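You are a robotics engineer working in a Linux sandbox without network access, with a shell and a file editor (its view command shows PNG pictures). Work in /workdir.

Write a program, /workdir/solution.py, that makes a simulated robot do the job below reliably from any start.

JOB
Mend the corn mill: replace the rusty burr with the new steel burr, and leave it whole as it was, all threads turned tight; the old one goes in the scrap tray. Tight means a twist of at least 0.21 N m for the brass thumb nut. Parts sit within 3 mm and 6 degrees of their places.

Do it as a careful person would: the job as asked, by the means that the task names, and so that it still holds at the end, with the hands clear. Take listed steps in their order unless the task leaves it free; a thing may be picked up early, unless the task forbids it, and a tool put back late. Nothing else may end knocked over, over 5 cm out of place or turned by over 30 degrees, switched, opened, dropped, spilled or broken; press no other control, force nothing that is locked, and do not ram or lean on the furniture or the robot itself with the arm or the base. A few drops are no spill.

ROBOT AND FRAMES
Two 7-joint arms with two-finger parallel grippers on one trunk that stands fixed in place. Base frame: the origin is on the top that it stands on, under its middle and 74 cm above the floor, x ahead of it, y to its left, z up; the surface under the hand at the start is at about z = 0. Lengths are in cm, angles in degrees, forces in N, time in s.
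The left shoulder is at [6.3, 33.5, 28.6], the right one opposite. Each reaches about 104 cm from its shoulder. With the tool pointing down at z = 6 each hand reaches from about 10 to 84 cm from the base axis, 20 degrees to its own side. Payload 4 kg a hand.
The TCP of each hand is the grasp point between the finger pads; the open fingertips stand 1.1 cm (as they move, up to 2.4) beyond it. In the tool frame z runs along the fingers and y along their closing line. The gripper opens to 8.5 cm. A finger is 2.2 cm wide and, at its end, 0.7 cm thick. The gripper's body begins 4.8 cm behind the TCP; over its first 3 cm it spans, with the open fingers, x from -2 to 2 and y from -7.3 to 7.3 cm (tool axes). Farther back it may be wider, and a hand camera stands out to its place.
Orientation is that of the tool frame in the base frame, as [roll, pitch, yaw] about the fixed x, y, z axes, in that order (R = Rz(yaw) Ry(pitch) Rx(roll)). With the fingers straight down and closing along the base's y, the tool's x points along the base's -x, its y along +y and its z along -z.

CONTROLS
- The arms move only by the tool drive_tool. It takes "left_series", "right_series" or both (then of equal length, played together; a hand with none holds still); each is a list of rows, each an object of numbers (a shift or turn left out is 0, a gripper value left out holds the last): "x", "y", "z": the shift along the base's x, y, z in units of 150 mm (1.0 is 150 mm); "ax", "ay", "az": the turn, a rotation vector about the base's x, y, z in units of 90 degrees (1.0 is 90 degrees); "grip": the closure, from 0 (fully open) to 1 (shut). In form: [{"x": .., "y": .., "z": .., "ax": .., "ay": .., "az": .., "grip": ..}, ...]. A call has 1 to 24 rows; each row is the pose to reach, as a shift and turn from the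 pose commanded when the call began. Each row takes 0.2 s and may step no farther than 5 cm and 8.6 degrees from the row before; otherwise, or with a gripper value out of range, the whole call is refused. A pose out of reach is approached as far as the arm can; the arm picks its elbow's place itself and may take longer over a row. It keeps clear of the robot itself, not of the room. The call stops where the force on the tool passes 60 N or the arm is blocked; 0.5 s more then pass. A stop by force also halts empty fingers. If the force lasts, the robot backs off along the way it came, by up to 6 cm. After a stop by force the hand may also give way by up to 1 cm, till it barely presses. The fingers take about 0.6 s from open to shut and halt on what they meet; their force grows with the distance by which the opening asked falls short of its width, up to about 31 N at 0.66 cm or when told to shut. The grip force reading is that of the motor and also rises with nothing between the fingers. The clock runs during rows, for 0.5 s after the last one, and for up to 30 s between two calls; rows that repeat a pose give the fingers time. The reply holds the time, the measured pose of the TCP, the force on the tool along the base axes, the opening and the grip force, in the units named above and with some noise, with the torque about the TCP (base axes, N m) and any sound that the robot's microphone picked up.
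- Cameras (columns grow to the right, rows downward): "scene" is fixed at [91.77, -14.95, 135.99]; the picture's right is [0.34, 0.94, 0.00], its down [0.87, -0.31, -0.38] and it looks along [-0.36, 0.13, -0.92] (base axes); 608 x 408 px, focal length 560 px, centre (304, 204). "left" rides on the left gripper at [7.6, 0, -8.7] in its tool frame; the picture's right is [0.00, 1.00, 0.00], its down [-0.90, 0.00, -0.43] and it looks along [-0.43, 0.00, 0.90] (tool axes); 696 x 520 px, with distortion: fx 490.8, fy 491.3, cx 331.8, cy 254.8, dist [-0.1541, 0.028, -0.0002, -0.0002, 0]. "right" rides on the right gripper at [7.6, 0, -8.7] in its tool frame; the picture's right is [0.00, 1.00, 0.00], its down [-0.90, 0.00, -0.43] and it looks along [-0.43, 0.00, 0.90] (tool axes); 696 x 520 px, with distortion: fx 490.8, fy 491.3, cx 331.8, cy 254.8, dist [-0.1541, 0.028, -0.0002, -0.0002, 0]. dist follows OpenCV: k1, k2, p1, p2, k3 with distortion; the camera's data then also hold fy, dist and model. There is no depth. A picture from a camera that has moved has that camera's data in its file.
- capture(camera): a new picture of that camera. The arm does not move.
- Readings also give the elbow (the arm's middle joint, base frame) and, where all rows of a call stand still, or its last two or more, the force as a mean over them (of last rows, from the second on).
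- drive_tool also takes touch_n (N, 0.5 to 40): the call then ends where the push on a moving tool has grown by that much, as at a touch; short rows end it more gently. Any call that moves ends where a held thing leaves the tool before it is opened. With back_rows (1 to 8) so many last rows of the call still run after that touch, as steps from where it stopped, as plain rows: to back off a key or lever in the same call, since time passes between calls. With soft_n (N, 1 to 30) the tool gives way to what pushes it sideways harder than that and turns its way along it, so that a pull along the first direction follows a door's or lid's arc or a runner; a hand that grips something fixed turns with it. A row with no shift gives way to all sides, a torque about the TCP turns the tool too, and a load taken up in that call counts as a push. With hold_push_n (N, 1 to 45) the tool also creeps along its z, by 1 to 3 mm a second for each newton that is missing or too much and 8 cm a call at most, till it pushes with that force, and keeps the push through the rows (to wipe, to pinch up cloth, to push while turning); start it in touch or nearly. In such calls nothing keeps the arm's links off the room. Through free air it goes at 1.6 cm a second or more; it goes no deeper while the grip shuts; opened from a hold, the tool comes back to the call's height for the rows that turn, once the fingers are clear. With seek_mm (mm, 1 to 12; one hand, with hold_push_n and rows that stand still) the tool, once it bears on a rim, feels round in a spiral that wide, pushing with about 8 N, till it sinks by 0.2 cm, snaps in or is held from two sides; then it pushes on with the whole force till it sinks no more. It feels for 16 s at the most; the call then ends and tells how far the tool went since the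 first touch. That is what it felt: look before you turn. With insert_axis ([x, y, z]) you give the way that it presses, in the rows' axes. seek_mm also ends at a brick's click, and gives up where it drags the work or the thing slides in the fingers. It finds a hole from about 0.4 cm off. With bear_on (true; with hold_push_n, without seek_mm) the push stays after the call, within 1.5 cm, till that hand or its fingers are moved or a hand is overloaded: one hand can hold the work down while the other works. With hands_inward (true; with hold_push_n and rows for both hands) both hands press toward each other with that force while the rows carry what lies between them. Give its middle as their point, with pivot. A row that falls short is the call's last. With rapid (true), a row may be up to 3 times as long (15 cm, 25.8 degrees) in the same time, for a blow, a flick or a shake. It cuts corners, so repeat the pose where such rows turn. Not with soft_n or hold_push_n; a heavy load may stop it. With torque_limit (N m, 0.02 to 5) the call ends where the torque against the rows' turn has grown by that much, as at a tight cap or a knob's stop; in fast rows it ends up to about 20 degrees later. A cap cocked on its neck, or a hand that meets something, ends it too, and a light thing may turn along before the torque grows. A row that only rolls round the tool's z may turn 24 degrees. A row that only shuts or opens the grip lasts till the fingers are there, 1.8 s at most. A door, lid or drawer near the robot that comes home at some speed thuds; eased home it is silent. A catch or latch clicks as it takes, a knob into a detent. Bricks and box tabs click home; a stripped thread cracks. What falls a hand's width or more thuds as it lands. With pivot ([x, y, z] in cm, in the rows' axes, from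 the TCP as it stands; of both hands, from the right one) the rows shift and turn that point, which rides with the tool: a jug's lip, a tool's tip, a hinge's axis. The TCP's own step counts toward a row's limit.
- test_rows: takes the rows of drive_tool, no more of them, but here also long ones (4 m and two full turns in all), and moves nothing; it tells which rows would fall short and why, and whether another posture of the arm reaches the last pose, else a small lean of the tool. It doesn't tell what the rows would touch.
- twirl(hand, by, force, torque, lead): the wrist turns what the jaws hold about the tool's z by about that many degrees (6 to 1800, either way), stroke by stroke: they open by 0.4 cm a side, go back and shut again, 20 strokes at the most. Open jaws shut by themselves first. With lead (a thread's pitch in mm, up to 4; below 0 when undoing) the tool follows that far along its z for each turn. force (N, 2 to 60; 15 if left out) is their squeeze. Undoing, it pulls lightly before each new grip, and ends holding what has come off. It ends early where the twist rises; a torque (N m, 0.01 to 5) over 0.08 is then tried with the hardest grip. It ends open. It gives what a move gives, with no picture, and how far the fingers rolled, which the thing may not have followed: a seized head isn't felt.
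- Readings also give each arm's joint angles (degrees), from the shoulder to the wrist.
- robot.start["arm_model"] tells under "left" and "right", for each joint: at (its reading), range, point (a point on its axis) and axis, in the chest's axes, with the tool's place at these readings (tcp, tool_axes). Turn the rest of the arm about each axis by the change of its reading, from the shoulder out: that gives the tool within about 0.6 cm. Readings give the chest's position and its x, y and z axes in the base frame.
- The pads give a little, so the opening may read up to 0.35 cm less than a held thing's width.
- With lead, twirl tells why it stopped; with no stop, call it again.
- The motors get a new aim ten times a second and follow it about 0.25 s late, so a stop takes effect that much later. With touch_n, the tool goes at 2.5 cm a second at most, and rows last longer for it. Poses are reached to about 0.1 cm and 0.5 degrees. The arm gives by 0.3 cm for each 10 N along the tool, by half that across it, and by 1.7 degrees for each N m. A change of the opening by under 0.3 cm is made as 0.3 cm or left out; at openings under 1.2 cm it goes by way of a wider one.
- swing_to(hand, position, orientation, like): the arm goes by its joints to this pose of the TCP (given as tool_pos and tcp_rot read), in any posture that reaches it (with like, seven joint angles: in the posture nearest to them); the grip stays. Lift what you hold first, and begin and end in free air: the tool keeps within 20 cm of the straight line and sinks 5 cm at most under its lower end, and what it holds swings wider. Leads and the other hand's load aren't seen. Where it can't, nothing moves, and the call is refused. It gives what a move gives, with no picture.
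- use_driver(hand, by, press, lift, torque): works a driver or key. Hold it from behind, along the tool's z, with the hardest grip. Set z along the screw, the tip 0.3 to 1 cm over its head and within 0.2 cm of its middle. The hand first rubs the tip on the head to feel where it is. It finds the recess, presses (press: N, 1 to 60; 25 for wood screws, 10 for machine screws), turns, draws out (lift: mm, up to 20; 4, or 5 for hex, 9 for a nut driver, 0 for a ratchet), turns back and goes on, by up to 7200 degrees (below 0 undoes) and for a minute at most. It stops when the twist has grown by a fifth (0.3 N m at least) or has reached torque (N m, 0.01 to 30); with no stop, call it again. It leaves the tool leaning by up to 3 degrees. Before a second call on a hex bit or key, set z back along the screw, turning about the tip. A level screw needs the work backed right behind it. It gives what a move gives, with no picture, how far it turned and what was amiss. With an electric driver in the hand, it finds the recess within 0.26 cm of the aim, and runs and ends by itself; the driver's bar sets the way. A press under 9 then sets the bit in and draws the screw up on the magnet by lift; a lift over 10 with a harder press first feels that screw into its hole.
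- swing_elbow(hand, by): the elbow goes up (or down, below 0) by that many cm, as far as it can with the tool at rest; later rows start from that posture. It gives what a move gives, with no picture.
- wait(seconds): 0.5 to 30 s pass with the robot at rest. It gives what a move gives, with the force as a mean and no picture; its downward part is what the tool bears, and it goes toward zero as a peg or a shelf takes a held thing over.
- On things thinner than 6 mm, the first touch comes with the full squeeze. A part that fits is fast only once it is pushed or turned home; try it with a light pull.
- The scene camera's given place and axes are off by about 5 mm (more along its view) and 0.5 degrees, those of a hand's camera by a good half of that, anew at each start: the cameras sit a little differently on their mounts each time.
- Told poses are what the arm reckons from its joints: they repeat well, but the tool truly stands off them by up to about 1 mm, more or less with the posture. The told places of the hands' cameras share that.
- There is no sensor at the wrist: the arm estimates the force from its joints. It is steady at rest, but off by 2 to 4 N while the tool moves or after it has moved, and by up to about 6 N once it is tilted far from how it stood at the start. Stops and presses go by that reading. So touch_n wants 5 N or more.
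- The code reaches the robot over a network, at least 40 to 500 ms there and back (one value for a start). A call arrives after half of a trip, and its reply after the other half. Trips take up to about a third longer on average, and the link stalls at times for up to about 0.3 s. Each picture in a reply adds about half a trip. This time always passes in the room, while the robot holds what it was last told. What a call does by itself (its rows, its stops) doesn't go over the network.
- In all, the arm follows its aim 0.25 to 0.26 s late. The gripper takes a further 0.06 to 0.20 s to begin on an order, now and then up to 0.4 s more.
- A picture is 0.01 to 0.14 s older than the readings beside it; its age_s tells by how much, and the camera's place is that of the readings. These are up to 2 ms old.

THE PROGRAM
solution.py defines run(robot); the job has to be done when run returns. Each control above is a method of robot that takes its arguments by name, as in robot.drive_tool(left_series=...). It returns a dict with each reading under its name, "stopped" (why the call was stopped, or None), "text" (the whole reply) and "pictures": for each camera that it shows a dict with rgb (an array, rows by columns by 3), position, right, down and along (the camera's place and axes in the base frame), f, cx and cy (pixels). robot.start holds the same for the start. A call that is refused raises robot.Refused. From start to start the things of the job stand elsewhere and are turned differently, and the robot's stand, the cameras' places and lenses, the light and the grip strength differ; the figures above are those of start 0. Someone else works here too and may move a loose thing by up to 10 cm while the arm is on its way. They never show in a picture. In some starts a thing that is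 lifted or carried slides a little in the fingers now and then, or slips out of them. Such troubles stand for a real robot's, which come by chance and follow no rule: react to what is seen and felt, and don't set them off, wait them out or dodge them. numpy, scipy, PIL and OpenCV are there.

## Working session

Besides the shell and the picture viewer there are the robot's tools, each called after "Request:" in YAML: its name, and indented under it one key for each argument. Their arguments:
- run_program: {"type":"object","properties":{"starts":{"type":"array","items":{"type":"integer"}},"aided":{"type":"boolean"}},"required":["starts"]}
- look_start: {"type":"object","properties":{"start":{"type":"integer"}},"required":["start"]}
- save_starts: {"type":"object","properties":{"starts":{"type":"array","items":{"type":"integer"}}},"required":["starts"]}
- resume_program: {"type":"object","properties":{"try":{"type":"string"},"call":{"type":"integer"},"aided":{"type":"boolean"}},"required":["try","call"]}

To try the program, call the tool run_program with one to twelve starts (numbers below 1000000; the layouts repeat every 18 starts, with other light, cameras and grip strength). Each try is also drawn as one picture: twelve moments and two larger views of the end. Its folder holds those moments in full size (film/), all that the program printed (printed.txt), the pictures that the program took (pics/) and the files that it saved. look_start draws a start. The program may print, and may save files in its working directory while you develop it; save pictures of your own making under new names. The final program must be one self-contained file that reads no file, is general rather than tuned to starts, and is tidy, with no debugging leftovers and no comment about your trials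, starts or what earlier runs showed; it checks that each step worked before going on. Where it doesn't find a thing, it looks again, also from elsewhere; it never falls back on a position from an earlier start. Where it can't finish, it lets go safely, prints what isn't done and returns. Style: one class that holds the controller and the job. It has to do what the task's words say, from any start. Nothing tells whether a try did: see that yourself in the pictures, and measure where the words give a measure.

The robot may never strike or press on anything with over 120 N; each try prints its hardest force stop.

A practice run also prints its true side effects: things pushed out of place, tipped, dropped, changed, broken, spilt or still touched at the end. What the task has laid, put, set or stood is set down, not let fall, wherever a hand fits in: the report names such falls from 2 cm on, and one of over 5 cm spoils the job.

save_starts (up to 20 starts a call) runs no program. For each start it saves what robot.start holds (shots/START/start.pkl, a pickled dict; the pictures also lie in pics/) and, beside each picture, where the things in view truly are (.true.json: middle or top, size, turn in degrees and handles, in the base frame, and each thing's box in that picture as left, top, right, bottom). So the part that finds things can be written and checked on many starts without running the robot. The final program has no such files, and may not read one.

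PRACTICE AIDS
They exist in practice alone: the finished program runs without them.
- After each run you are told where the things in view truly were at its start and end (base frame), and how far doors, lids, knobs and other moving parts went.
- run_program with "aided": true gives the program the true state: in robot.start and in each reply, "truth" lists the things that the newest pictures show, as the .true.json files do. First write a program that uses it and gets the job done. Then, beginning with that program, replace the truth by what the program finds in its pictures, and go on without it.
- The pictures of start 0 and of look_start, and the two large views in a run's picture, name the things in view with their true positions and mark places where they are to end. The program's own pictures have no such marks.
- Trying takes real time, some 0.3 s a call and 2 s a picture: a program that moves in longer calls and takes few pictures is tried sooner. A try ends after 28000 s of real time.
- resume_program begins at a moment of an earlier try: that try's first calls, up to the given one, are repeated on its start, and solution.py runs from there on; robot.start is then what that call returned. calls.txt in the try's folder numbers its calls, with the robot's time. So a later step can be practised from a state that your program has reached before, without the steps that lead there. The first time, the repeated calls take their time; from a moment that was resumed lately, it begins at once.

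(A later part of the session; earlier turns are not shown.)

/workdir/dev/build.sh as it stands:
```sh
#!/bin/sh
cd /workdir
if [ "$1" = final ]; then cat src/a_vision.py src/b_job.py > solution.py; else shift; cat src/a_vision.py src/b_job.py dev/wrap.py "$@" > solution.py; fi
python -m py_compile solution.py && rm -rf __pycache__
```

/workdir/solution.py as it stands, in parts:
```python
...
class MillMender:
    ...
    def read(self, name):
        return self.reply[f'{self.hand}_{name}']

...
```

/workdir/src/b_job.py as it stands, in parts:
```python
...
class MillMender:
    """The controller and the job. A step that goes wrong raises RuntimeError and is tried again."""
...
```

```bash
cd /workdir && cat > dev/x_askew.py <<'E'

# ---- experiment: on odd starts seat the hopper 12 degrees off once
import os as _os
_NUM=int(_os.getcwd().rsplit('start',1)[-1]) if 'start' in _os.getcwd() else 0
_S.off=_NUM%2
_carry=MillMender.carry
def _carry2(self,p,yaws,height,bother=None):
    yaw=_carry(self,p,yaws,height,bother)
    if _S.off and self.held=='hopper' and p[2]>5: _S.off=0; yaw+=12
    return yaw
MillMender.carry=_carry2
E
sh dev/build.sh dev && python dev/dry.py 1 | tail -2; sh dev/build.sh dev dev/x_askew.py
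```

```text
t330 The mill is mended.
t330 cpu 6
```

Request:
run_program:
  starts: [226,208,211,229,214,232,218,201]
  aided: true

```text
start 226: the program ran to its end; ended at 499 s after 288 calls; force stops 0; side effects: none; picture: runs/032_start226/film.png
truly, at the start (base frame, cm): steel burr middle [26.2, -12.5, 1.1], turned -32.0 degrees; mill hopper middle [17.0, -17.0, 10.0], turned 90.0 degrees; mill crank middle [17.0, -12.1, 16.7], turned 90.0 degrees; brass thumb nut middle [17.0, -17.0, 16.5], turned 90.0 degrees; rusty burr middle [17.0, -17.0, 7.3], turned 90.0 degrees; scrap top [14.6, 9.8, 0.4], turned -79.0 degrees
truly, at the end (base frame, cm): steel burr middle [17.0, -17.0, 7.3], turned -30.0 degrees; mill hopper middle [17.0, -16.9, 10.0], turned 90.0 degrees; mill crank middle [17.1, -12.1, 16.7], turned 88.0 degrees; brass thumb nut middle [17.0, -17.0, 16.5], turned 68.0 degrees; rusty burr middle [14.6, 9.9, 1.5], turned 80.0 degrees; scrap top [14.6, 9.8, 0.4], turned -79.0 degrees; scrap tray middle [14.6, 9.8, 1.3], turned -79.0 degrees
t498 The mill is mended.
t498 cpu 34

start 208: the program ran to its end; ended at 441 s after 268 calls; force stops 0; side effects: none; picture: runs/032_start208/film.png
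truly, at the start (base frame, cm): steel burr middle [26.2, -12.5, 1.1], turned -32.0 degrees; mill hopper middle [17.0, -17.0, 10.0], turned 90.0 degrees; mill crank middle [17.0, -12.1, 16.7], turned 90.0 degrees; brass thumb nut middle [17.0, -17.0, 16.5], turned 90.0 degrees; rusty burr middle [17.0, -17.0, 7.3], turned 90.0 degrees; scrap top [14.6, 9.8, 0.4], turned -79.0 degrees
truly, at the end (base frame, cm): steel burr middle [17.0, -17.0, 7.3], turned -31.0 degrees; mill hopper middle [17.0, -17.0, 10.0], turned 90.0 degrees; mill crank middle [17.2, -12.1, 16.7], turned 88.0 degrees; brass thumb nut middle [17.0, -17.0, 16.5], turned -130.0 degrees; rusty burr middle [14.5, 10.0, 1.5], turned 39.0 degrees; scrap top [14.6, 9.8, 0.4], turned -79.0 degrees; scrap tray middle [14.6, 9.8, 1.3], turned -79.0 degrees
t441 The mill is mended.
t441 cpu 28

start 211: the program ran to its end; ended at 567 s after 284 calls; force stops 0; side effects: none; picture: runs/032_start211/film.png
truly, at the start (base frame, cm): steel burr middle [21.0, -2.7, 1.1], turned 166.0 degrees; mill hopper middle [17.0, -17.0, 10.0], turned 90.0 degrees; mill crank middle [17.0, -12.1, 16.7], turned 90.0 degrees; brass thumb nut middle [17.0, -17.0, 16.5], turned 90.0 degrees; rusty burr middle [17.0, -17.0, 7.3], turned 90.0 degrees; scrap top [16.3, 15.7, 0.4], turned 77.0 degrees
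truly, at the end (base frame, cm): steel burr middle [17.0, -17.0, 7.3], turned -150.0 degrees; mill hopper middle [17.0, -16.9, 10.0], turned 90.0 degrees; mill crank middle [17.1, -12.1, 16.7], turned 88.0 degrees; brass thumb nut middle [17.0, -17.0, 16.5], turned -173.0 degrees; rusty burr middle [16.2, 15.9, 1.5], turned 30.0 degrees; scrap top [16.3, 15.7, 0.4], turned 77.0 degrees; scrap tray middle [16.3, 15.7, 1.3], turned 77.0 degrees
t319 Trouble: the hopper does not sit on its seat
t566 The mill is mended.
t566 cpu 31

start 229: the program ran to its end; ended at 544 s after 296 calls; force stops 0; side effects: none; picture: runs/032_start229/film.png
truly, at the start (base frame, cm): steel burr middle [21.0, -2.7, 1.1], turned 166.0 degrees; mill hopper middle [17.0, -17.0, 10.0], turned 90.0 degrees; mill crank middle [17.0, -12.1, 16.7], turned 90.0 degrees; brass thumb nut middle [17.0, -17.0, 16.5], turned 90.0 degrees; rusty burr middle [17.0, -17.0, 7.3], turned 90.0 degrees; scrap top [16.3, 15.7, 0.4], turned 77.0 degrees
truly, at the end (base frame, cm): steel burr middle [17.0, -17.0, 7.3], turned 149.0 degrees; mill hopper middle [17.0, -17.1, 10.0], turned 90.0 degrees; mill crank middle [17.1, -12.1, 16.7], turned 88.0 degrees; brass thumb nut middle [17.0, -17.0, 16.5], turned 67.0 degrees; rusty burr middle [16.2, 15.7, 1.5], turned 30.0 degrees; scrap top [16.3, 15.7, 0.4], turned 77.0 degrees; scrap tray middle [16.3, 15.7, 1.3], turned 77.0 degrees
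t242 Trouble: the steel burr has moved
t310 Trouble: the hopper does not sit on its seat
t544 The mill is mended.
t544 cpu 31

start 214: the program ran to its end; ended at 503 s after 304 calls; force stops 0; side effects: none; picture: runs/032_start214/film.png
truly, at the start (base frame, cm): steel burr middle [24.5, 6.1, 1.1], turned 136.0 degrees; mill hopper middle [17.0, -7.0, 10.0], turned 90.0 degrees; mill crank middle [17.0, -2.1, 16.7], turned 90.0 degrees; brass thumb nut middle [17.0, -7.0, 16.5], turned 90.0 degrees; rusty burr middle [17.0, -7.0, 7.3], turned 90.0 degrees; scrap top [13.1, 18.6, 0.4], turned 91.0 degrees; scrap tray middle [13.1, 18.6, 1.3], turned 91.0 degrees
truly, at the end (base frame, cm): steel burr middle [16.9, -7.0, 7.3], turned 150.0 degrees; mill hopper middle [16.9, -7.0, 10.0], turned 90.0 degrees; mill crank middle [17.1, -2.1, 16.7], turned 88.0 degrees; brass thumb nut middle [17.0, -7.0, 16.5], turned -156.0 degrees; rusty burr middle [13.0, 18.7, 1.5], turned 50.0 degrees; scrap top [13.1, 18.6, 0.4], turned 91.0 degrees; scrap tray middle [13.1, 18.6, 1.3], turned 91.0 degrees
t246 Trouble: the hopper has moved
t496 Trouble: the arm finds no way there
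t503 The mill is mended.
t503 cpu 35

start 232: the program ran to its end; ended at 511 s after 269 calls; force stops 0; side effects: none; picture: runs/032_start232/film.png
truly, at the start (base frame, cm): steel burr middle [24.5, 6.1, 1.1], turned 136.0 degrees; mill hopper middle [17.0, -7.0, 10.0], turned 90.0 degrees; mill crank middle [17.0, -2.1, 16.7], turned 90.0 degrees; brass thumb nut middle [17.0, -7.0, 16.5], turned 90.0 degrees; rusty burr middle [17.0, -7.0, 7.3], turned 90.0 degrees; scrap top [13.1, 18.6, 0.4], turned 91.0 degrees
truly, at the end (base frame, cm): steel burr middle [17.0, -7.0, 7.3], turned 150.0 degrees; mill hopper middle [17.0, -7.0, 10.0], turned 90.0 degrees; mill crank middle [17.1, -2.1, 16.7], turned 88.0 degrees; brass thumb nut middle [17.0, -7.0, 16.5], turned -156.0 degrees; rusty burr middle [13.0, 18.6, 1.5], turned 50.0 degrees; scrap top [13.1, 18.6, 0.4], turned 91.0 degrees; scrap tray middle [13.1, 18.6, 1.3], turned 91.0 degrees
t503 Trouble: the arm finds no way there
t511 The mill is mended.
t511 cpu 28

start 218: the program ran to its end; ended at 511 s after 284 calls; force stops 0; side effects: none; picture: runs/032_start218/film.png
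truly, at the start (base frame, cm): steel burr middle [40.7, 13.4, 1.1], turned -77.0 degrees; mill hopper middle [49.5, 4.2, 10.0], turned 45.0 degrees; mill crank middle [53.0, 7.7, 16.7], turned 45.0 degrees; brass thumb nut middle [49.5, 4.2, 16.5], turned 45.0 degrees; rusty burr middle [49.5, 4.2, 7.3], turned 45.0 degrees; scrap top [68.2, 19.8, 0.4], turned 69.0 degrees; leaflet middle [21.5, 17.8, 13.3], turned 41.0 degrees
truly, at the end (base frame, cm): steel burr middle [49.5, 4.2, 7.3], turned -75.0 degrees; mill hopper middle [49.4, 4.3, 10.0], turned 45.0 degrees; mill crank middle [53.0, 7.6, 16.7], turned 44.0 degrees; brass thumb nut middle [49.5, 4.2, 16.5], turned -111.0 degrees; rusty burr middle [68.2, 19.7, 1.5], turned -40.0 degrees; scrap top [68.2, 19.8, 0.4], turned 69.0 degrees; leaflet middle [21.5, 17.8, 13.3], turned 41.0 degrees
t511 The mill is mended.
t511 cpu 34

start 201: the program ran to its end; ended at 473 s after 290 calls; force stops 0; side effects: none; picture: runs/032_start201/film.png
truly, at the start (base frame, cm): steel burr middle [55.3, 2.9, 1.1], turned -92.0 degrees; mill hopper middle [42.4, -2.8, 10.0], turned 45.0 degrees; mill crank middle [45.9, 0.6, 16.7], turned 45.0 degrees; brass thumb nut middle [42.4, -2.8, 16.5], turned 45.0 degrees; rusty burr middle [42.4, -2.8, 7.3], turned 45.0 degrees; scrap top [67.4, 15.9, 0.4], turned 83.0 degrees; leaflet middle [25.2, 15.7, 13.3], turned 50.0 degrees
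truly, at the end (base frame, cm): steel burr middle [42.4, -2.8, 7.3], turned -75.0 degrees; mill hopper middle [42.5, -2.8, 10.0], turned 45.0 degrees; mill crank middle [46.0, 0.5, 16.7], turned 43.0 degrees; brass thumb nut middle [42.4, -2.8, 16.5], turned -97.0 degrees; rusty burr middle [67.2, 16.0, 1.5], turned 100.0 degrees; scrap top [67.4, 15.9, 0.4], turned 83.0 degrees; leaflet middle [25.2, 15.7, 13.3], turned 50.0 degrees
t260 Trouble: the hopper does not sit on its seat
t472 The mill is mended.
t472 cpu 31
```

```bash
cd /workdir && cat dev/build.sh && cp -r src src_033 && sh dev/build.sh final && wc solution.py && grep -n "askew\|truth\|open(" solution.py; python -c "import ast;ast.parse(open('solution.py').read())"
```

```text
#!/bin/sh
cd /workdir
if [ "$1" = final ]; then cat src/a_vision.py src/b_job.py > solution.py; else shift; cat src/a_vision.py src/b_job.py dev/wrap.py "$@" > solution.py; fi
python -m py_compile solution.py && rm -rf __pycache__
 1610 10120 82095 solution.py
1197:        """Whether a part is held askew, has fallen over or onto another, or is better got out of a corner first."""
1493:        askew = abs(wrap(at.yaw - self.at['mill'].yaw, SHAPES[name].period)) if name in ('crank', 'hopper') else 0
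1494:        return self.on_spindle(at) and at.p[2] < seat + 0.35 and askew < 5
```

```bash
cd /workdir && sed -n 1,420p solution.py
```

```text
"""Mend the corn mill: take it apart, change the burr, and build it up again.

Lengths are in cm and angles in degrees. A part's origin is the middle of its bore at its underside.
A tool pose is [x, y, z, azimuth, lean, roll]: the azimuth is the bearing of the camera's side of the
hand, and a lean tips the fingers toward that bearing.
"""
from types import SimpleNamespace

import cv2
import numpy as np
from scipy.spatial.transform import Rotation

AHEAD, LEFT, UP = np.eye(3)
WOOD, STEEL, IRON, BRASS, RED, RUST, PAPER, HIDDEN = (1 << k for k in range(8))
TABLE_COLOUR = np.array([0.17, 0.325])      # redness and yellowness: the logarithms of red to green and green to blue


# ---------------------------------------------------------------- geometry

def unit(azimuth):
    return np.array([np.cos(np.radians(azimuth)), np.sin(np.radians(azimuth)), 0.0])


def bearing(v):
    return np.degrees(np.arctan2(v[1], v[0]))


def wrap(angle, period=360.0):
    return (angle + period / 2) % period - period / 2


def turn(vector):
    return Rotation.from_rotvec(vector, degrees=True).as_matrix()


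def place_of(p, R):
    """A thing's place; its yaw is told by an axis that lies about level."""
    yaw = bearing(R[:, 0]) if abs(R[2, 0]) < 0.6 else bearing(R[:, 1]) - 90
    return SimpleNamespace(p=np.array(p, float), R=R, yaw=yaw, tilt=np.degrees(np.arccos(np.clip(R[2, 2], -1, 1))))


def placing(p, yaw=0.0):
    """An upright thing's place."""
    return SimpleNamespace(p=np.array(p, float), R=turn(yaw * UP), yaw=yaw, tilt=0.0)


def on_its_side(at):
    return 45 < at.tilt < 135


def spread_out(points, at):
    """Points of a thing in the base frame; further columns are kept."""
    points = np.array(points, float)
    points[:, :3] = points[:, :3] @ at.R.T + at.p
    return points


# ---------------------------------------------------------------- what the things look like
# An edge sample is [point, tangent, side it is seen from]; a patch is [point, colours, wanted or not].

WALL = None


def ring(radius, z, count=30, x=0.0, side=UP):
    """A circle on a face that looks to a side, or round a wall."""
    return np.array([[*(radius * unit(a) + [x, 0, z]), *unit(a + 90), *(unit(a) if side is WALL else side)]
                     for a in np.arange(count) * 360 / count])


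def line(a, b, count, side=UP):
    a, b = np.array(a, float), np.array(b, float)
    return np.array([[*(a + (b - a) * (k + 0.5) / count), *((b - a) / np.linalg.norm(b - a)), *side]
                     for k in range(count)])


def repeated(edges, times, first=0.0):
    return np.vstack([(edges.reshape(-1, 3) @ turn((first + k * 360 / times) * UP).T).reshape(-1, 9)
                      for k in range(times)])


def shifted(samples, x=0.0, y=0.0, z=0.0):
    return samples + np.pad([x, y, z], (0, samples.shape[1] - 3))


def hexagon(flats, z, count):
    return repeated(line((flats / 2, -flats / 4.2, z), (flats / 2, flats / 4.2, z), count), 6)


def stripe(start, end, width, z, count, y=0.0):
    return np.vstack([line((start, y + s, z), (end, y + s, z), count) for s in (-width / 2, width / 2)])


def oblong(x, y, z, corner):
    return repeated(np.vstack([line((x, corner - y, z), (x, y - corner, z), 12),
                               line((corner - x, y, z), (x - corner, y, z), 12)]), 2)


def on_leaflet(edges):
    """Edges drawn flat round the leaflet's middle, tipped up as that leans."""
    edges = (shifted(edges, y=14.85).reshape(-1, 3) @ turn(63 * AHEAD).T).reshape(-1, 9)
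    return np.hstack([edges[:, :6], np.tile(UP, (len(edges), 1))])


def patches(samples, colours, wanted=True):
    return np.array([[*s[:3], colours, wanted] for s in samples])


def shape(edges, colours, size, period, share=0.5):
    """A thing as it stands; a fit needs a share of its patches, and enough edge samples, in view for a full score."""
    edges = np.vstack(edges)
    return SimpleNamespace(edges=edges, patches=np.vstack(colours), size=size, period=period, share=share,
                           enough=0.8 * share * len(edges), rest=placing((0, 0, 0)))


def burr_shape(colour, face):
    return shape([ring(2.8, 2.2, 48), hexagon(1.68, 2.2, 6), repeated(stripe(1.5, 2.5, 0.14, 2.2, 2, 0.4), 18)],
                 [patches(ring(1.25, 2.2, 6), face), patches(ring(2.25, 2.2, 18), face),
                  patches(ring(3.9, 0.0, 12), colour, False)], 2.8, 60)


NUT_EDGES = [ring(1.35, 1.8), ring(0.42, 1.8), ring(1.49, 0.7, side=WALL)]
ARM_EDGES = [stripe(1.8, 8.5, 1.54, 0.73, 14), ring(0.91, 5.24, 14, x=10)]
SPOKE_EDGES = [stripe(1.4, 3.5, 0.4, 3.42, 6), line((3.6, -0.15, 3.42), (3.6, 0.15, 3.42), 3),
               *(line((1.8, 0.2 * s, 2.85), (3.2, 0.2 * s, 2.85), 4, (0, s, 0)) for s in (-1, 1))]
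FUNNEL_EDGES = [ring(6.19, 5.85), ring(6.19, 5.28, side=WALL), ring(5.78, 5.85), ring(3.33, 3.05),
                repeated(np.vstack(SPOKE_EDGES), 3, 30)]
PLATE_EDGES = [oblong(7.47, 5.98, 0.68, 0.6)] + [shifted(hexagon(1.17, 1.36, 1), x, y)
                                                  for x in (-6.2, 6.2) for y in (-4.7, 4.7)]
DRAWINGS = [(-14.8, 3.4), (-2.5, -10.5), (-2.5, -9.3), (5.2, 2), (15.2, 2), (11.4, -12.2)]      # the leaflet's red ones
SHAPES = {
    'nut': shape(NUT_EDGES,
                 [patches(ring(0.9, 1.8, 8), BRASS), patches(ring(1.3, 1.2, 8), BRASS),
                  patches(ring(0.15, 1.8, 3), WOOD, False), patches(ring(2.5, 0.6, 10), BRASS, False)], 1.5, 0),
    'crank': shape([ring(1.4, 1.6), ring(1.4, 0.0, side=WALL), hexagon(1.06, 1.6, 5), *ARM_EDGES],
                   [patches(ring(1.0, 1.6, 8), IRON), patches(stripe(2, 8, 0.8, 0.7, 5), IRON),
                    patches(stripe(2.5, 8, 3.2, 0.7, 4), IRON, False),
                    patches(ring(0.6, 4.5, 4, x=10), WOOD | RUST)], 6.0, 360),
    'hopper': shape([*FUNNEL_EDGES, ring(1.3, 7.7, 24), ring(0.74, 7.7, 24)],
                    [patches(ring(4.4, 4.3, 12), STEEL), patches(ring(5.6, 5.6, 16), STEEL),
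                     patches(ring(7.2, 5.5, 16), STEEL, False)], 4.0, 120),
    'steel burr': burr_shape(STEEL, STEEL | IRON),
    'rusty burr': burr_shape(RUST, RUST),
    'tray': shape([oblong(6.43, 5.48, 2.35, 1.2)],
                  [patches(oblong(5.3, 4.3, 1.0, 0)[::2], STEEL | RUST), patches(ring(2.5, 0.4, 6), STEEL | RUST),
                   patches(oblong(7.6, 6.6, 1.5, 0)[::2], STEEL, False)], 6.0, 180),
    'bare mill': shape([*PLATE_EDGES, ring(4.59, 6.9), ring(3.98, 6.9), ring(0.3, 17.4, 16)],
                       [patches(ring(4.3, 6.9, 12), RED), patches(stripe(-7, 7, 7, 0.8, 2), RED)], 6.0, 180),
    'mill': shape([*PLATE_EDGES, shifted(np.vstack(FUNNEL_EDGES), z=6.2), shifted(np.vstack(ARM_EDGES), z=14),
                   shifted(np.vstack(NUT_EDGES), z=15.6)],
                  [patches(ring(5.2, 11.3, 16), STEEL), patches(ring(0.9, 17.4, 6), BRASS),
                   patches(stripe(2.5, 8.5, 0.6, 14.7, 4), IRON), patches(oblong(6.8, 5.3, 0.8, 1.5)[::4], RED),
                   patches(oblong(9.5, 8, 0, 0)[::6], RED, False)], 6.0, 360),
    'leaflet': shape([on_leaflet(oblong(21, 14.85, 0, 0))],
                     [patches(on_leaflet(oblong(20, 13.9, 0, 0)[::2]), PAPER | STEEL | BRASS),
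                      patches(on_leaflet(oblong(19, 12.5, 0, 0)[::4]), PAPER | STEEL | BRASS | IRON | RED),
                      patches(on_leaflet(oblong(22.5, 16.4, 0, 0)[::3]), WOOD),
                      *(patches(on_leaflet(shifted(ring(0.9, 0, 5), *xy)), PAPER | STEEL | WOOD, False)
                        for xy in DRAWINGS)], 15.0, 360, share=0.9),
}


def outline(profile, side, count, x=0.0):
    """The outline of a turned wall, given as pairs of radius and height, seen from one side."""
    return np.vstack([shifted(line(r * across + z * UP, r2 * across + z2 * UP, count, side), x)
                      for (r, z), (r2, z2) in zip(profile, profile[1:]) for across in np.cross([side, -side], UP)])


def turned(profile, count):
    """The edges of a turned wall that has tipped ahead."""
    return np.vstack([outline(profile, -AHEAD, count), *(ring(r, z, side=WALL) for r, z in profile)])


def underside(*circles):
    return np.vstack([ring(r, z, side=-UP) for r, z in circles])


def fallen(tilt, height, edges, colours, size, period=360, enough=0.8):
    """A thing that has fallen over by a tilt (a rotation vector), which leaves its origin at a height."""
    edges, R = np.vstack(edges), turn(tilt)
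    points = edges[:, :3] @ R.T
    round_it = np.array([points[np.argmax(points @ unit(a))] + 1.3 * unit(a) for a in range(0, 360, 30)]) @ R
    thing = shape([edges], [*colours, patches(round_it, colours[0][0, 3], False)], size, period)
    thing.enough, thing.rest = enough * (edges[:, 6:] @ R[2] > 0.5).sum(), place_of(height * UP, R)
    return thing


def lying_crank(side):
    knob = outline([(0.8, 0.8), (1.25, 2.2), (1.4, 3.6), (0.91, 5.24)], side * LEFT, 4, x=10)
    hub = [ring(1.4, 1.6), underside((1.4, 0)), ring(1.4, 0, side=WALL), ring(1.4, 1.6, side=WALL)]
    arm = [line((1.8, 0.77 * side, z), (8.5, 0.77 * side, z), 14, side * LEFT) for z in (0, 0.73)]
    colours = [patches(stripe(2, 9, 0.8, 0.36, 6), IRON), patches(ring(1.0, 0.8, 8), IRON),
               patches(outline([(0.7, 1.2), (1.0, 4.0)], LEFT, 3, x=10), RUST),
               *(patches(stripe(2.5, 7.5, 0, z, 3), IRON | STEEL, False) for z in (-1.2, 1.9))]
    return fallen(82 * side * AHEAD, 1.3, [knob, *hub, *arm], colours, 6.0)


def lying_burr(colour):
    return fallen(90 * LEFT, 2.8, [turned([(2.8, 0), (2.8, 2.2)], 6), SHAPES['steel burr'].edges, underside((2.8, 0))],
                  [patches(ring(2.1, 1.1, 12), colour)], 2.8)


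def plain_burr(colour, tilt):
    """A burr with its plain face up."""
    z, side = (0, -UP) if tilt else (2.2, UP)
    edges = np.vstack([ring(2.8, z, 48), hexagon(1.68, z, 6)])
    edges[:, 6:] = side
    colours = [patches(ring(r, z, 12), colour) for r in (1.4, 2.25)]
    return fallen(tilt * LEFT, 2.2 - z, [edges], colours, 2.8, 60, enough=1.4)


def lying_hopper():
    walls = [ring(r, z, 48, side=WALL)[17:32] for r, z in ((3.78, 0), (3.78, 3.0), (5.9, 5.85))]
    top = [ring(5.82, 5.9, 20), ring(0.74, 7.7, 12), outline([(1.3, 6.5), (1.3, 7.7)], -AHEAD, 5)]
    spots = [*(stripe(-3.2, -2.4, width, z, 1) for width in (1.5, 4.5) for z in (0.7, 2.0)),
             stripe(-0.8, 0.8, 1, 7, 2), stripe(3, 5, 4, 5.7, 1)]
    return fallen(68 * LEFT, 3.55, walls + top, [patches(spot, STEEL | IRON) for spot in spots], 4.0)


def upturned_hopper():
    edges = underside((3.78, 0), (3.36, 0), (1.3, 2.8), (0.76, 2.8), (6.2, 5.6))
    colours = [patches(ring(r, z, 12), STEEL | IRON) for r, z in ((3.57, 0), (1.03, 2.8), (5.4, 4.8))]
    return fallen(180 * LEFT, 7.5, [edges], colours, 8.0, 0)


NUT_COLOURS = [patches(ring(1.15, 1.2, 8), BRASS), patches(ring(0.7, 0.3, 6), BRASS)]
FALLEN = {
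    'nut': [fallen(90 * LEFT, 1.5, [turned([(1.0, 0), (1.0, 0.5), (1.5, 0.75), (1.5, 1.7)], 3), *NUT_EDGES[:2],
                                    underside((0.42, 0), (1.0, 0))], NUT_COLOURS, 1.5),
            fallen(180 * LEFT, 1.8, [underside((0.42, 0), (1.0, 0), (1.5, 0.75))], NUT_COLOURS, 1.5, 0)],
    'crank': [lying_crank(1), lying_crank(-1)],
    'hopper': [lying_hopper(), upturned_hopper()],
    'steel burr': [lying_burr(STEEL | IRON), plain_burr(STEEL, 180)],
    'rusty burr': [lying_burr(RUST), plain_burr(RUST, 0)],      # scrap stands as well on either face
}


# ---------------------------------------------------------------- pictures

def colour_cast(colours, light):
    """By how much a picture's wood is redder and yellower than the table's is."""
    cast = np.zeros(2)
    for leeway in (0.17, 0.12, 0.12):
        woody = (abs(colours - TABLE_COLOUR - cast).max(axis=2) < leeway) & (light > 90)
        if woody.mean() > 0.05:
            cast = np.average(colours[woody], axis=0, weights=light[woody] ** 4) - TABLE_COLOUR
    return cast


def colour_labels(image):
    """Colour flags for each pixel."""
    colours, light = -np.diff(np.log(image + 4)), image.max(axis=2)
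    red_clipped = (image[..., 0] > 246) & (image[..., 1] < 250) & (colours[..., 1] > 0.17)
    colours[red_clipped, 0] = np.maximum(colours[red_clipped, 0], TABLE_COLOUR[0])
    redness, yellowness = np.moveaxis(colours - colour_cast(colours[::4, ::4], light[::4, ::4]), 2, 0)
    glare = (image[..., :2].min(axis=2) > np.where(yellowness > 0.24, 165, 205)) & (redness < 0.09)
    wood = (abs(redness - 0.19) < 0.12) & (abs(yellowness - 0.37) < 0.15) & (light > 55)
    return (WOOD * wood
            + STEEL * ((redness < 0.08) & (redness + yellowness < 0.17) & (light > 55))
            + IRON * ((redness < 0.12) & (yellowness < 0.16) & (light < 110))
            + BRASS * ((yellowness > 0.6) | (yellowness - redness > 0.4) | glare)
            + RED * ((redness > 0.36) & (yellowness < 0.2))
            + RUST * ((redness > 0.3) & (abs(yellowness - 0.38) < 0.22))
            + PAPER * ((abs(redness - 0.03) < 0.08) & (abs(yellowness - 0.1) < 0.11) & (light > 95))).astype(np.uint8)


def view_of(picture):
    """A picture with its camera, its colour flags and its grain (the edges' direction, as a doubled angle)."""
    image = cv2.GaussianBlur(np.asarray(picture['rgb'], np.float32), (0, 0), 0.7)
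    gx, gy = (cv2.Sobel(image, -1, k, 1 - k, scale=1 / 8) for k in (1, 0))
    xx, yy, xy = (cv2.GaussianBlur((a * b).sum(axis=2), (0, 0), 0.8) for a, b in ((gx, gx), (gy, gy), (gx, gy)))
    labels = colour_labels(image)
    bare = cv2.erode(labels & WOOD, np.ones((5, 5), np.uint8))
    axes = np.array([picture['right'], picture['down'], picture['along']]).T
    return SimpleNamespace(
        image=image, labels=labels, grain=np.dstack([yy - xx, -2 * xy]) * ((1 - bare) / (xx + yy + 60))[..., None],
        p=np.array(picture['position'], float), R=Rotation.from_matrix(axes).as_matrix(),
        focal=np.array([picture['f'], picture.get('fy', picture['f'])]),
        centre=np.array([picture['cx'], picture['cy']]), dist=np.array(picture.get('dist', np.zeros(5)), float))


def remounted(view, change):
    """The view with its camera shifted and turned in its own axes."""
    return SimpleNamespace(**dict(vars(view), p=view.p + view.R @ change[:3], R=view.R @ turn(change[3:])))


def project(view, points):
    c = (points - view.p) @ view.R
    x, y = (c[..., k] / np.maximum(c[..., 2], 1e-3) for k in (0, 1))
    r = np.minimum(x * x + y * y, 1.5)
    k1, k2, p1, p2, k3 = view.dist
    g = 1 + r * (k1 + r * (k2 + r * k3))
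    return np.stack([x * g + 2 * p1 * x * y + p2 * (r + 2 * x * x),
                     y * g + p1 * (r + 2 * y * y) + 2 * p2 * x * y], axis=-1) * view.focal + view.centre


def hide(view, points):
    """Flag the pixels that a convex body covers."""
    points = points[(points - view.p) @ view.R[:, 2] > 0.5 * np.linalg.norm(points - view.p, axis=1)]
    if len(points):
        cv2.fillConvexPoly(view.labels, cv2.convexHull(np.round(project(view, points)).astype(np.int32)), HIDDEN)


def fingertip(opening):
    """How far the fingertips stand beyond the TCP."""
    return 2.35 - 1.2 * (opening / 8.5) ** 2.5


def hide_fingers(view, hand, opening):
    y, tip = opening / 2, fingertip(opening)
    for side in (-1, 1):
        for solid in ([(y, tip), (y + 0.9, tip), (y + 1.7, tip - 1.9), (y, tip - 3.8), (y + 1.7, tip - 3.8)],
                      [(y + 0.1, tip - 3.2), (y + 2.4, tip - 3.2), (7.3, -5.0), (y * 0.8, -5.5)]):
            hide(view, spread_out([(x, side * a, b) for a, b in solid for x in (-1.1, 1.2)], hand))


def top_only(view, bodies):
    """The view with some convex bodies hidden, and all that lies beyond the top."""
    wood = cv2.morphologyEx(view.labels & WOOD, cv2.MORPH_OPEN, np.ones((11, 11), np.uint8))
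    if wood.any():
        cv2.fillConvexPoly(wood, cv2.convexHull(cv2.findNonZero(wood)), WOOD)
    view = SimpleNamespace(**dict(vars(view), labels=np.where(wood, view.labels, HIDDEN).astype(np.uint8)))
    for points in bodies:
        hide(view, points)
    return view


def without_glare(view):
    """The view with no white glare counted as brass."""
    glare = (view.labels & BRASS) * (view.labels & (STEEL | PAPER) > 0)
    return SimpleNamespace(**dict(vars(view), labels=view.labels - glare))


def labels_at(view, uv):
    height, width = view.labels.shape
    u, v = np.round(uv[..., 0]).astype(int), np.round(uv[..., 1]).astype(int)
    inside = (u > 1) & (u < width - 2) & (v > 1) & (v < height - 2)
    return np.where(inside, view.labels[v * inside, u * inside], HIDDEN)


def read_at(layer, uv):
    return cv2.remap(layer, np.clip(uv, -9, 9999).astype(np.float32), None, cv2.INTER_LINEAR)


def edges_in(view, edges, p, R):
    """Pixels, directions and visibility of a thing's edge samples, for one place or a stack of places."""
    points, tangents, sides = (edges[:, k:k + 3] @ np.swapaxes(R, -1, -2) for k in (0, 3, 6))
    points = points + p[..., None, :]
    uv = project(view, points)
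    along = project(view, points + 0.02 * tangents) - uv
    sight = view.p - points
    seen = ((sight * sides).sum(axis=-1) > 0.15 * np.linalg.norm(sight, axis=-1)) & (labels_at(view, uv) != HIDDEN)
    return uv, along / (np.linalg.norm(along, axis=-1, keepdims=True) + 1e-12), seen


def along_grain(grain, along):
    return grain[..., 0] * (along[..., 0] ** 2 - along[..., 1] ** 2) + grain[..., 1] * 2 * along[..., 0] * along[..., 1]


def colour_score(views, thing, p, R):
    """How well the colours agree at a stack of places; both the thing and its surroundings have to."""
    points = thing.patches[:, :3] @ np.swapaxes(R, -1, -2) + p[:, None]
    labels = np.array([labels_at(view, project(view, points)) for view in views])
    seen, wanted = labels != HIDDEN, thing.patches[:, 4] > 0
    agree = (((labels & thing.patches[:, 3].astype(int)) > 0) == wanted) & seen
    seen, agree = seen.sum(axis=0), agree.sum(axis=0)
    score = agree[:, wanted].sum(axis=1) / np.maximum(seen[:, wanted].sum(axis=1), thing.share * wanted.sum())
    return score * (1 - (seen - agree)[:, ~wanted].sum(axis=1) / (seen[:, ~wanted].sum(axis=1) + 4))


def edge_score(views, thing, p, R, blur):
    """How well the edges agree at a stack of places, with the pictures' edges smeared by blur cm."""
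    total, count = 0.0, 0
    for view in views:
        pixels = max(0.5, blur * view.focal[0] / np.linalg.norm(p[0] - view.p))
        uv, along, seen = edges_in(view, thing.edges, p, R)
        grain = read_at(cv2.GaussianBlur(view.grain, (0, 0), pixels), uv)
        total += (along_grain(grain, along) * seen).sum(axis=1) * (1 + pixels / 3)
        count += seen.sum(axis=1)
    return total / np.maximum(count, thing.enough)


def nearest_edges(view, edges, p, R, reach):
    """For each edge sample the picture's nearest edge within reach pixels: place, normal, weight, visibility."""
    uv, along, seen = edges_in(view, edges, p, R)
    normal = along[:, ::-1] * [1, -1]
    steps = np.arange(-reach - 1, reach + 1.01, 0.5)
    across = uv[:, None] + steps[:, None] * normal[:, None]
    profile = sum(read_at(view.image, across + k * along[:, None]) for k in (-1.5, 0, 1.5)) / 3
    slope = np.linalg.norm(profile[:, 2:] - profile[:, :-2], axis=2)
    before, here, after, steps = slope[:, :-2], slope[:, 1:-1], slope[:, 2:], steps[2:-2]
    grain = read_at(view.grain, across[:, 2:-2])
    parallel = along_grain(grain, along[:, None]) > 0.8 * np.linalg.norm(grain, axis=2)
    weight = ((here >= before) & (here > after) & parallel) * here ** 2 / (here ** 2 + 25)
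    best = np.arange(len(uv)), np.argmax(weight * np.exp(-(steps / reach) ** 2), axis=1)
    fraction = np.clip(0.25 * (before - after)[best] / np.minimum((before - 2 * here + after)[best], -1e-6), -0.3, 0.3)
    return uv + (steps[best[1]] + fraction)[:, None] * normal, normal, weight[best] * seen, seen


def displaced(guess, x, azimuth):
    """Places reached from a guess by shifts and turns, given along and across a bearing."""
    axes = turn(azimuth * UP)
    return guess.p + x[..., :3] @ axes.T, turn(x[..., 3:6] @ axes.T) @ guess.R


def refine(views, thing, guess, doubt, azimuth=0.0, first=(), mount_doubt=(0,) * 6, reaches=(5, 3, 2, 2)):
    """Fit a thing's place (and the camera's mount) to the pictures' edges; a doubt of 0 fixes that freedom."""
    doubt, x = np.array([*doubt, *mount_doubt], float), np.pad(np.array(first, float), (0, 12 - len(first)))
    free = np.flatnonzero(doubt)

    def state(x):
        return [remounted(view, x[6:]) for view in views], *displaced(guess, x, azimuth)

    def misses(x):
        cameras, p, R = state(x)
        points = thing.edges[:, :3] @ R.T + p
        return np.concatenate([((project(c, points) - m[0]) * m[1]).sum(axis=1) for c, m in zip(cameras, matches)])

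    for reach in reaches:
        cameras, p, R = state(x)
        matches = [nearest_edges(camera, thing.edges, p, R, reach) for camera in cameras]
```

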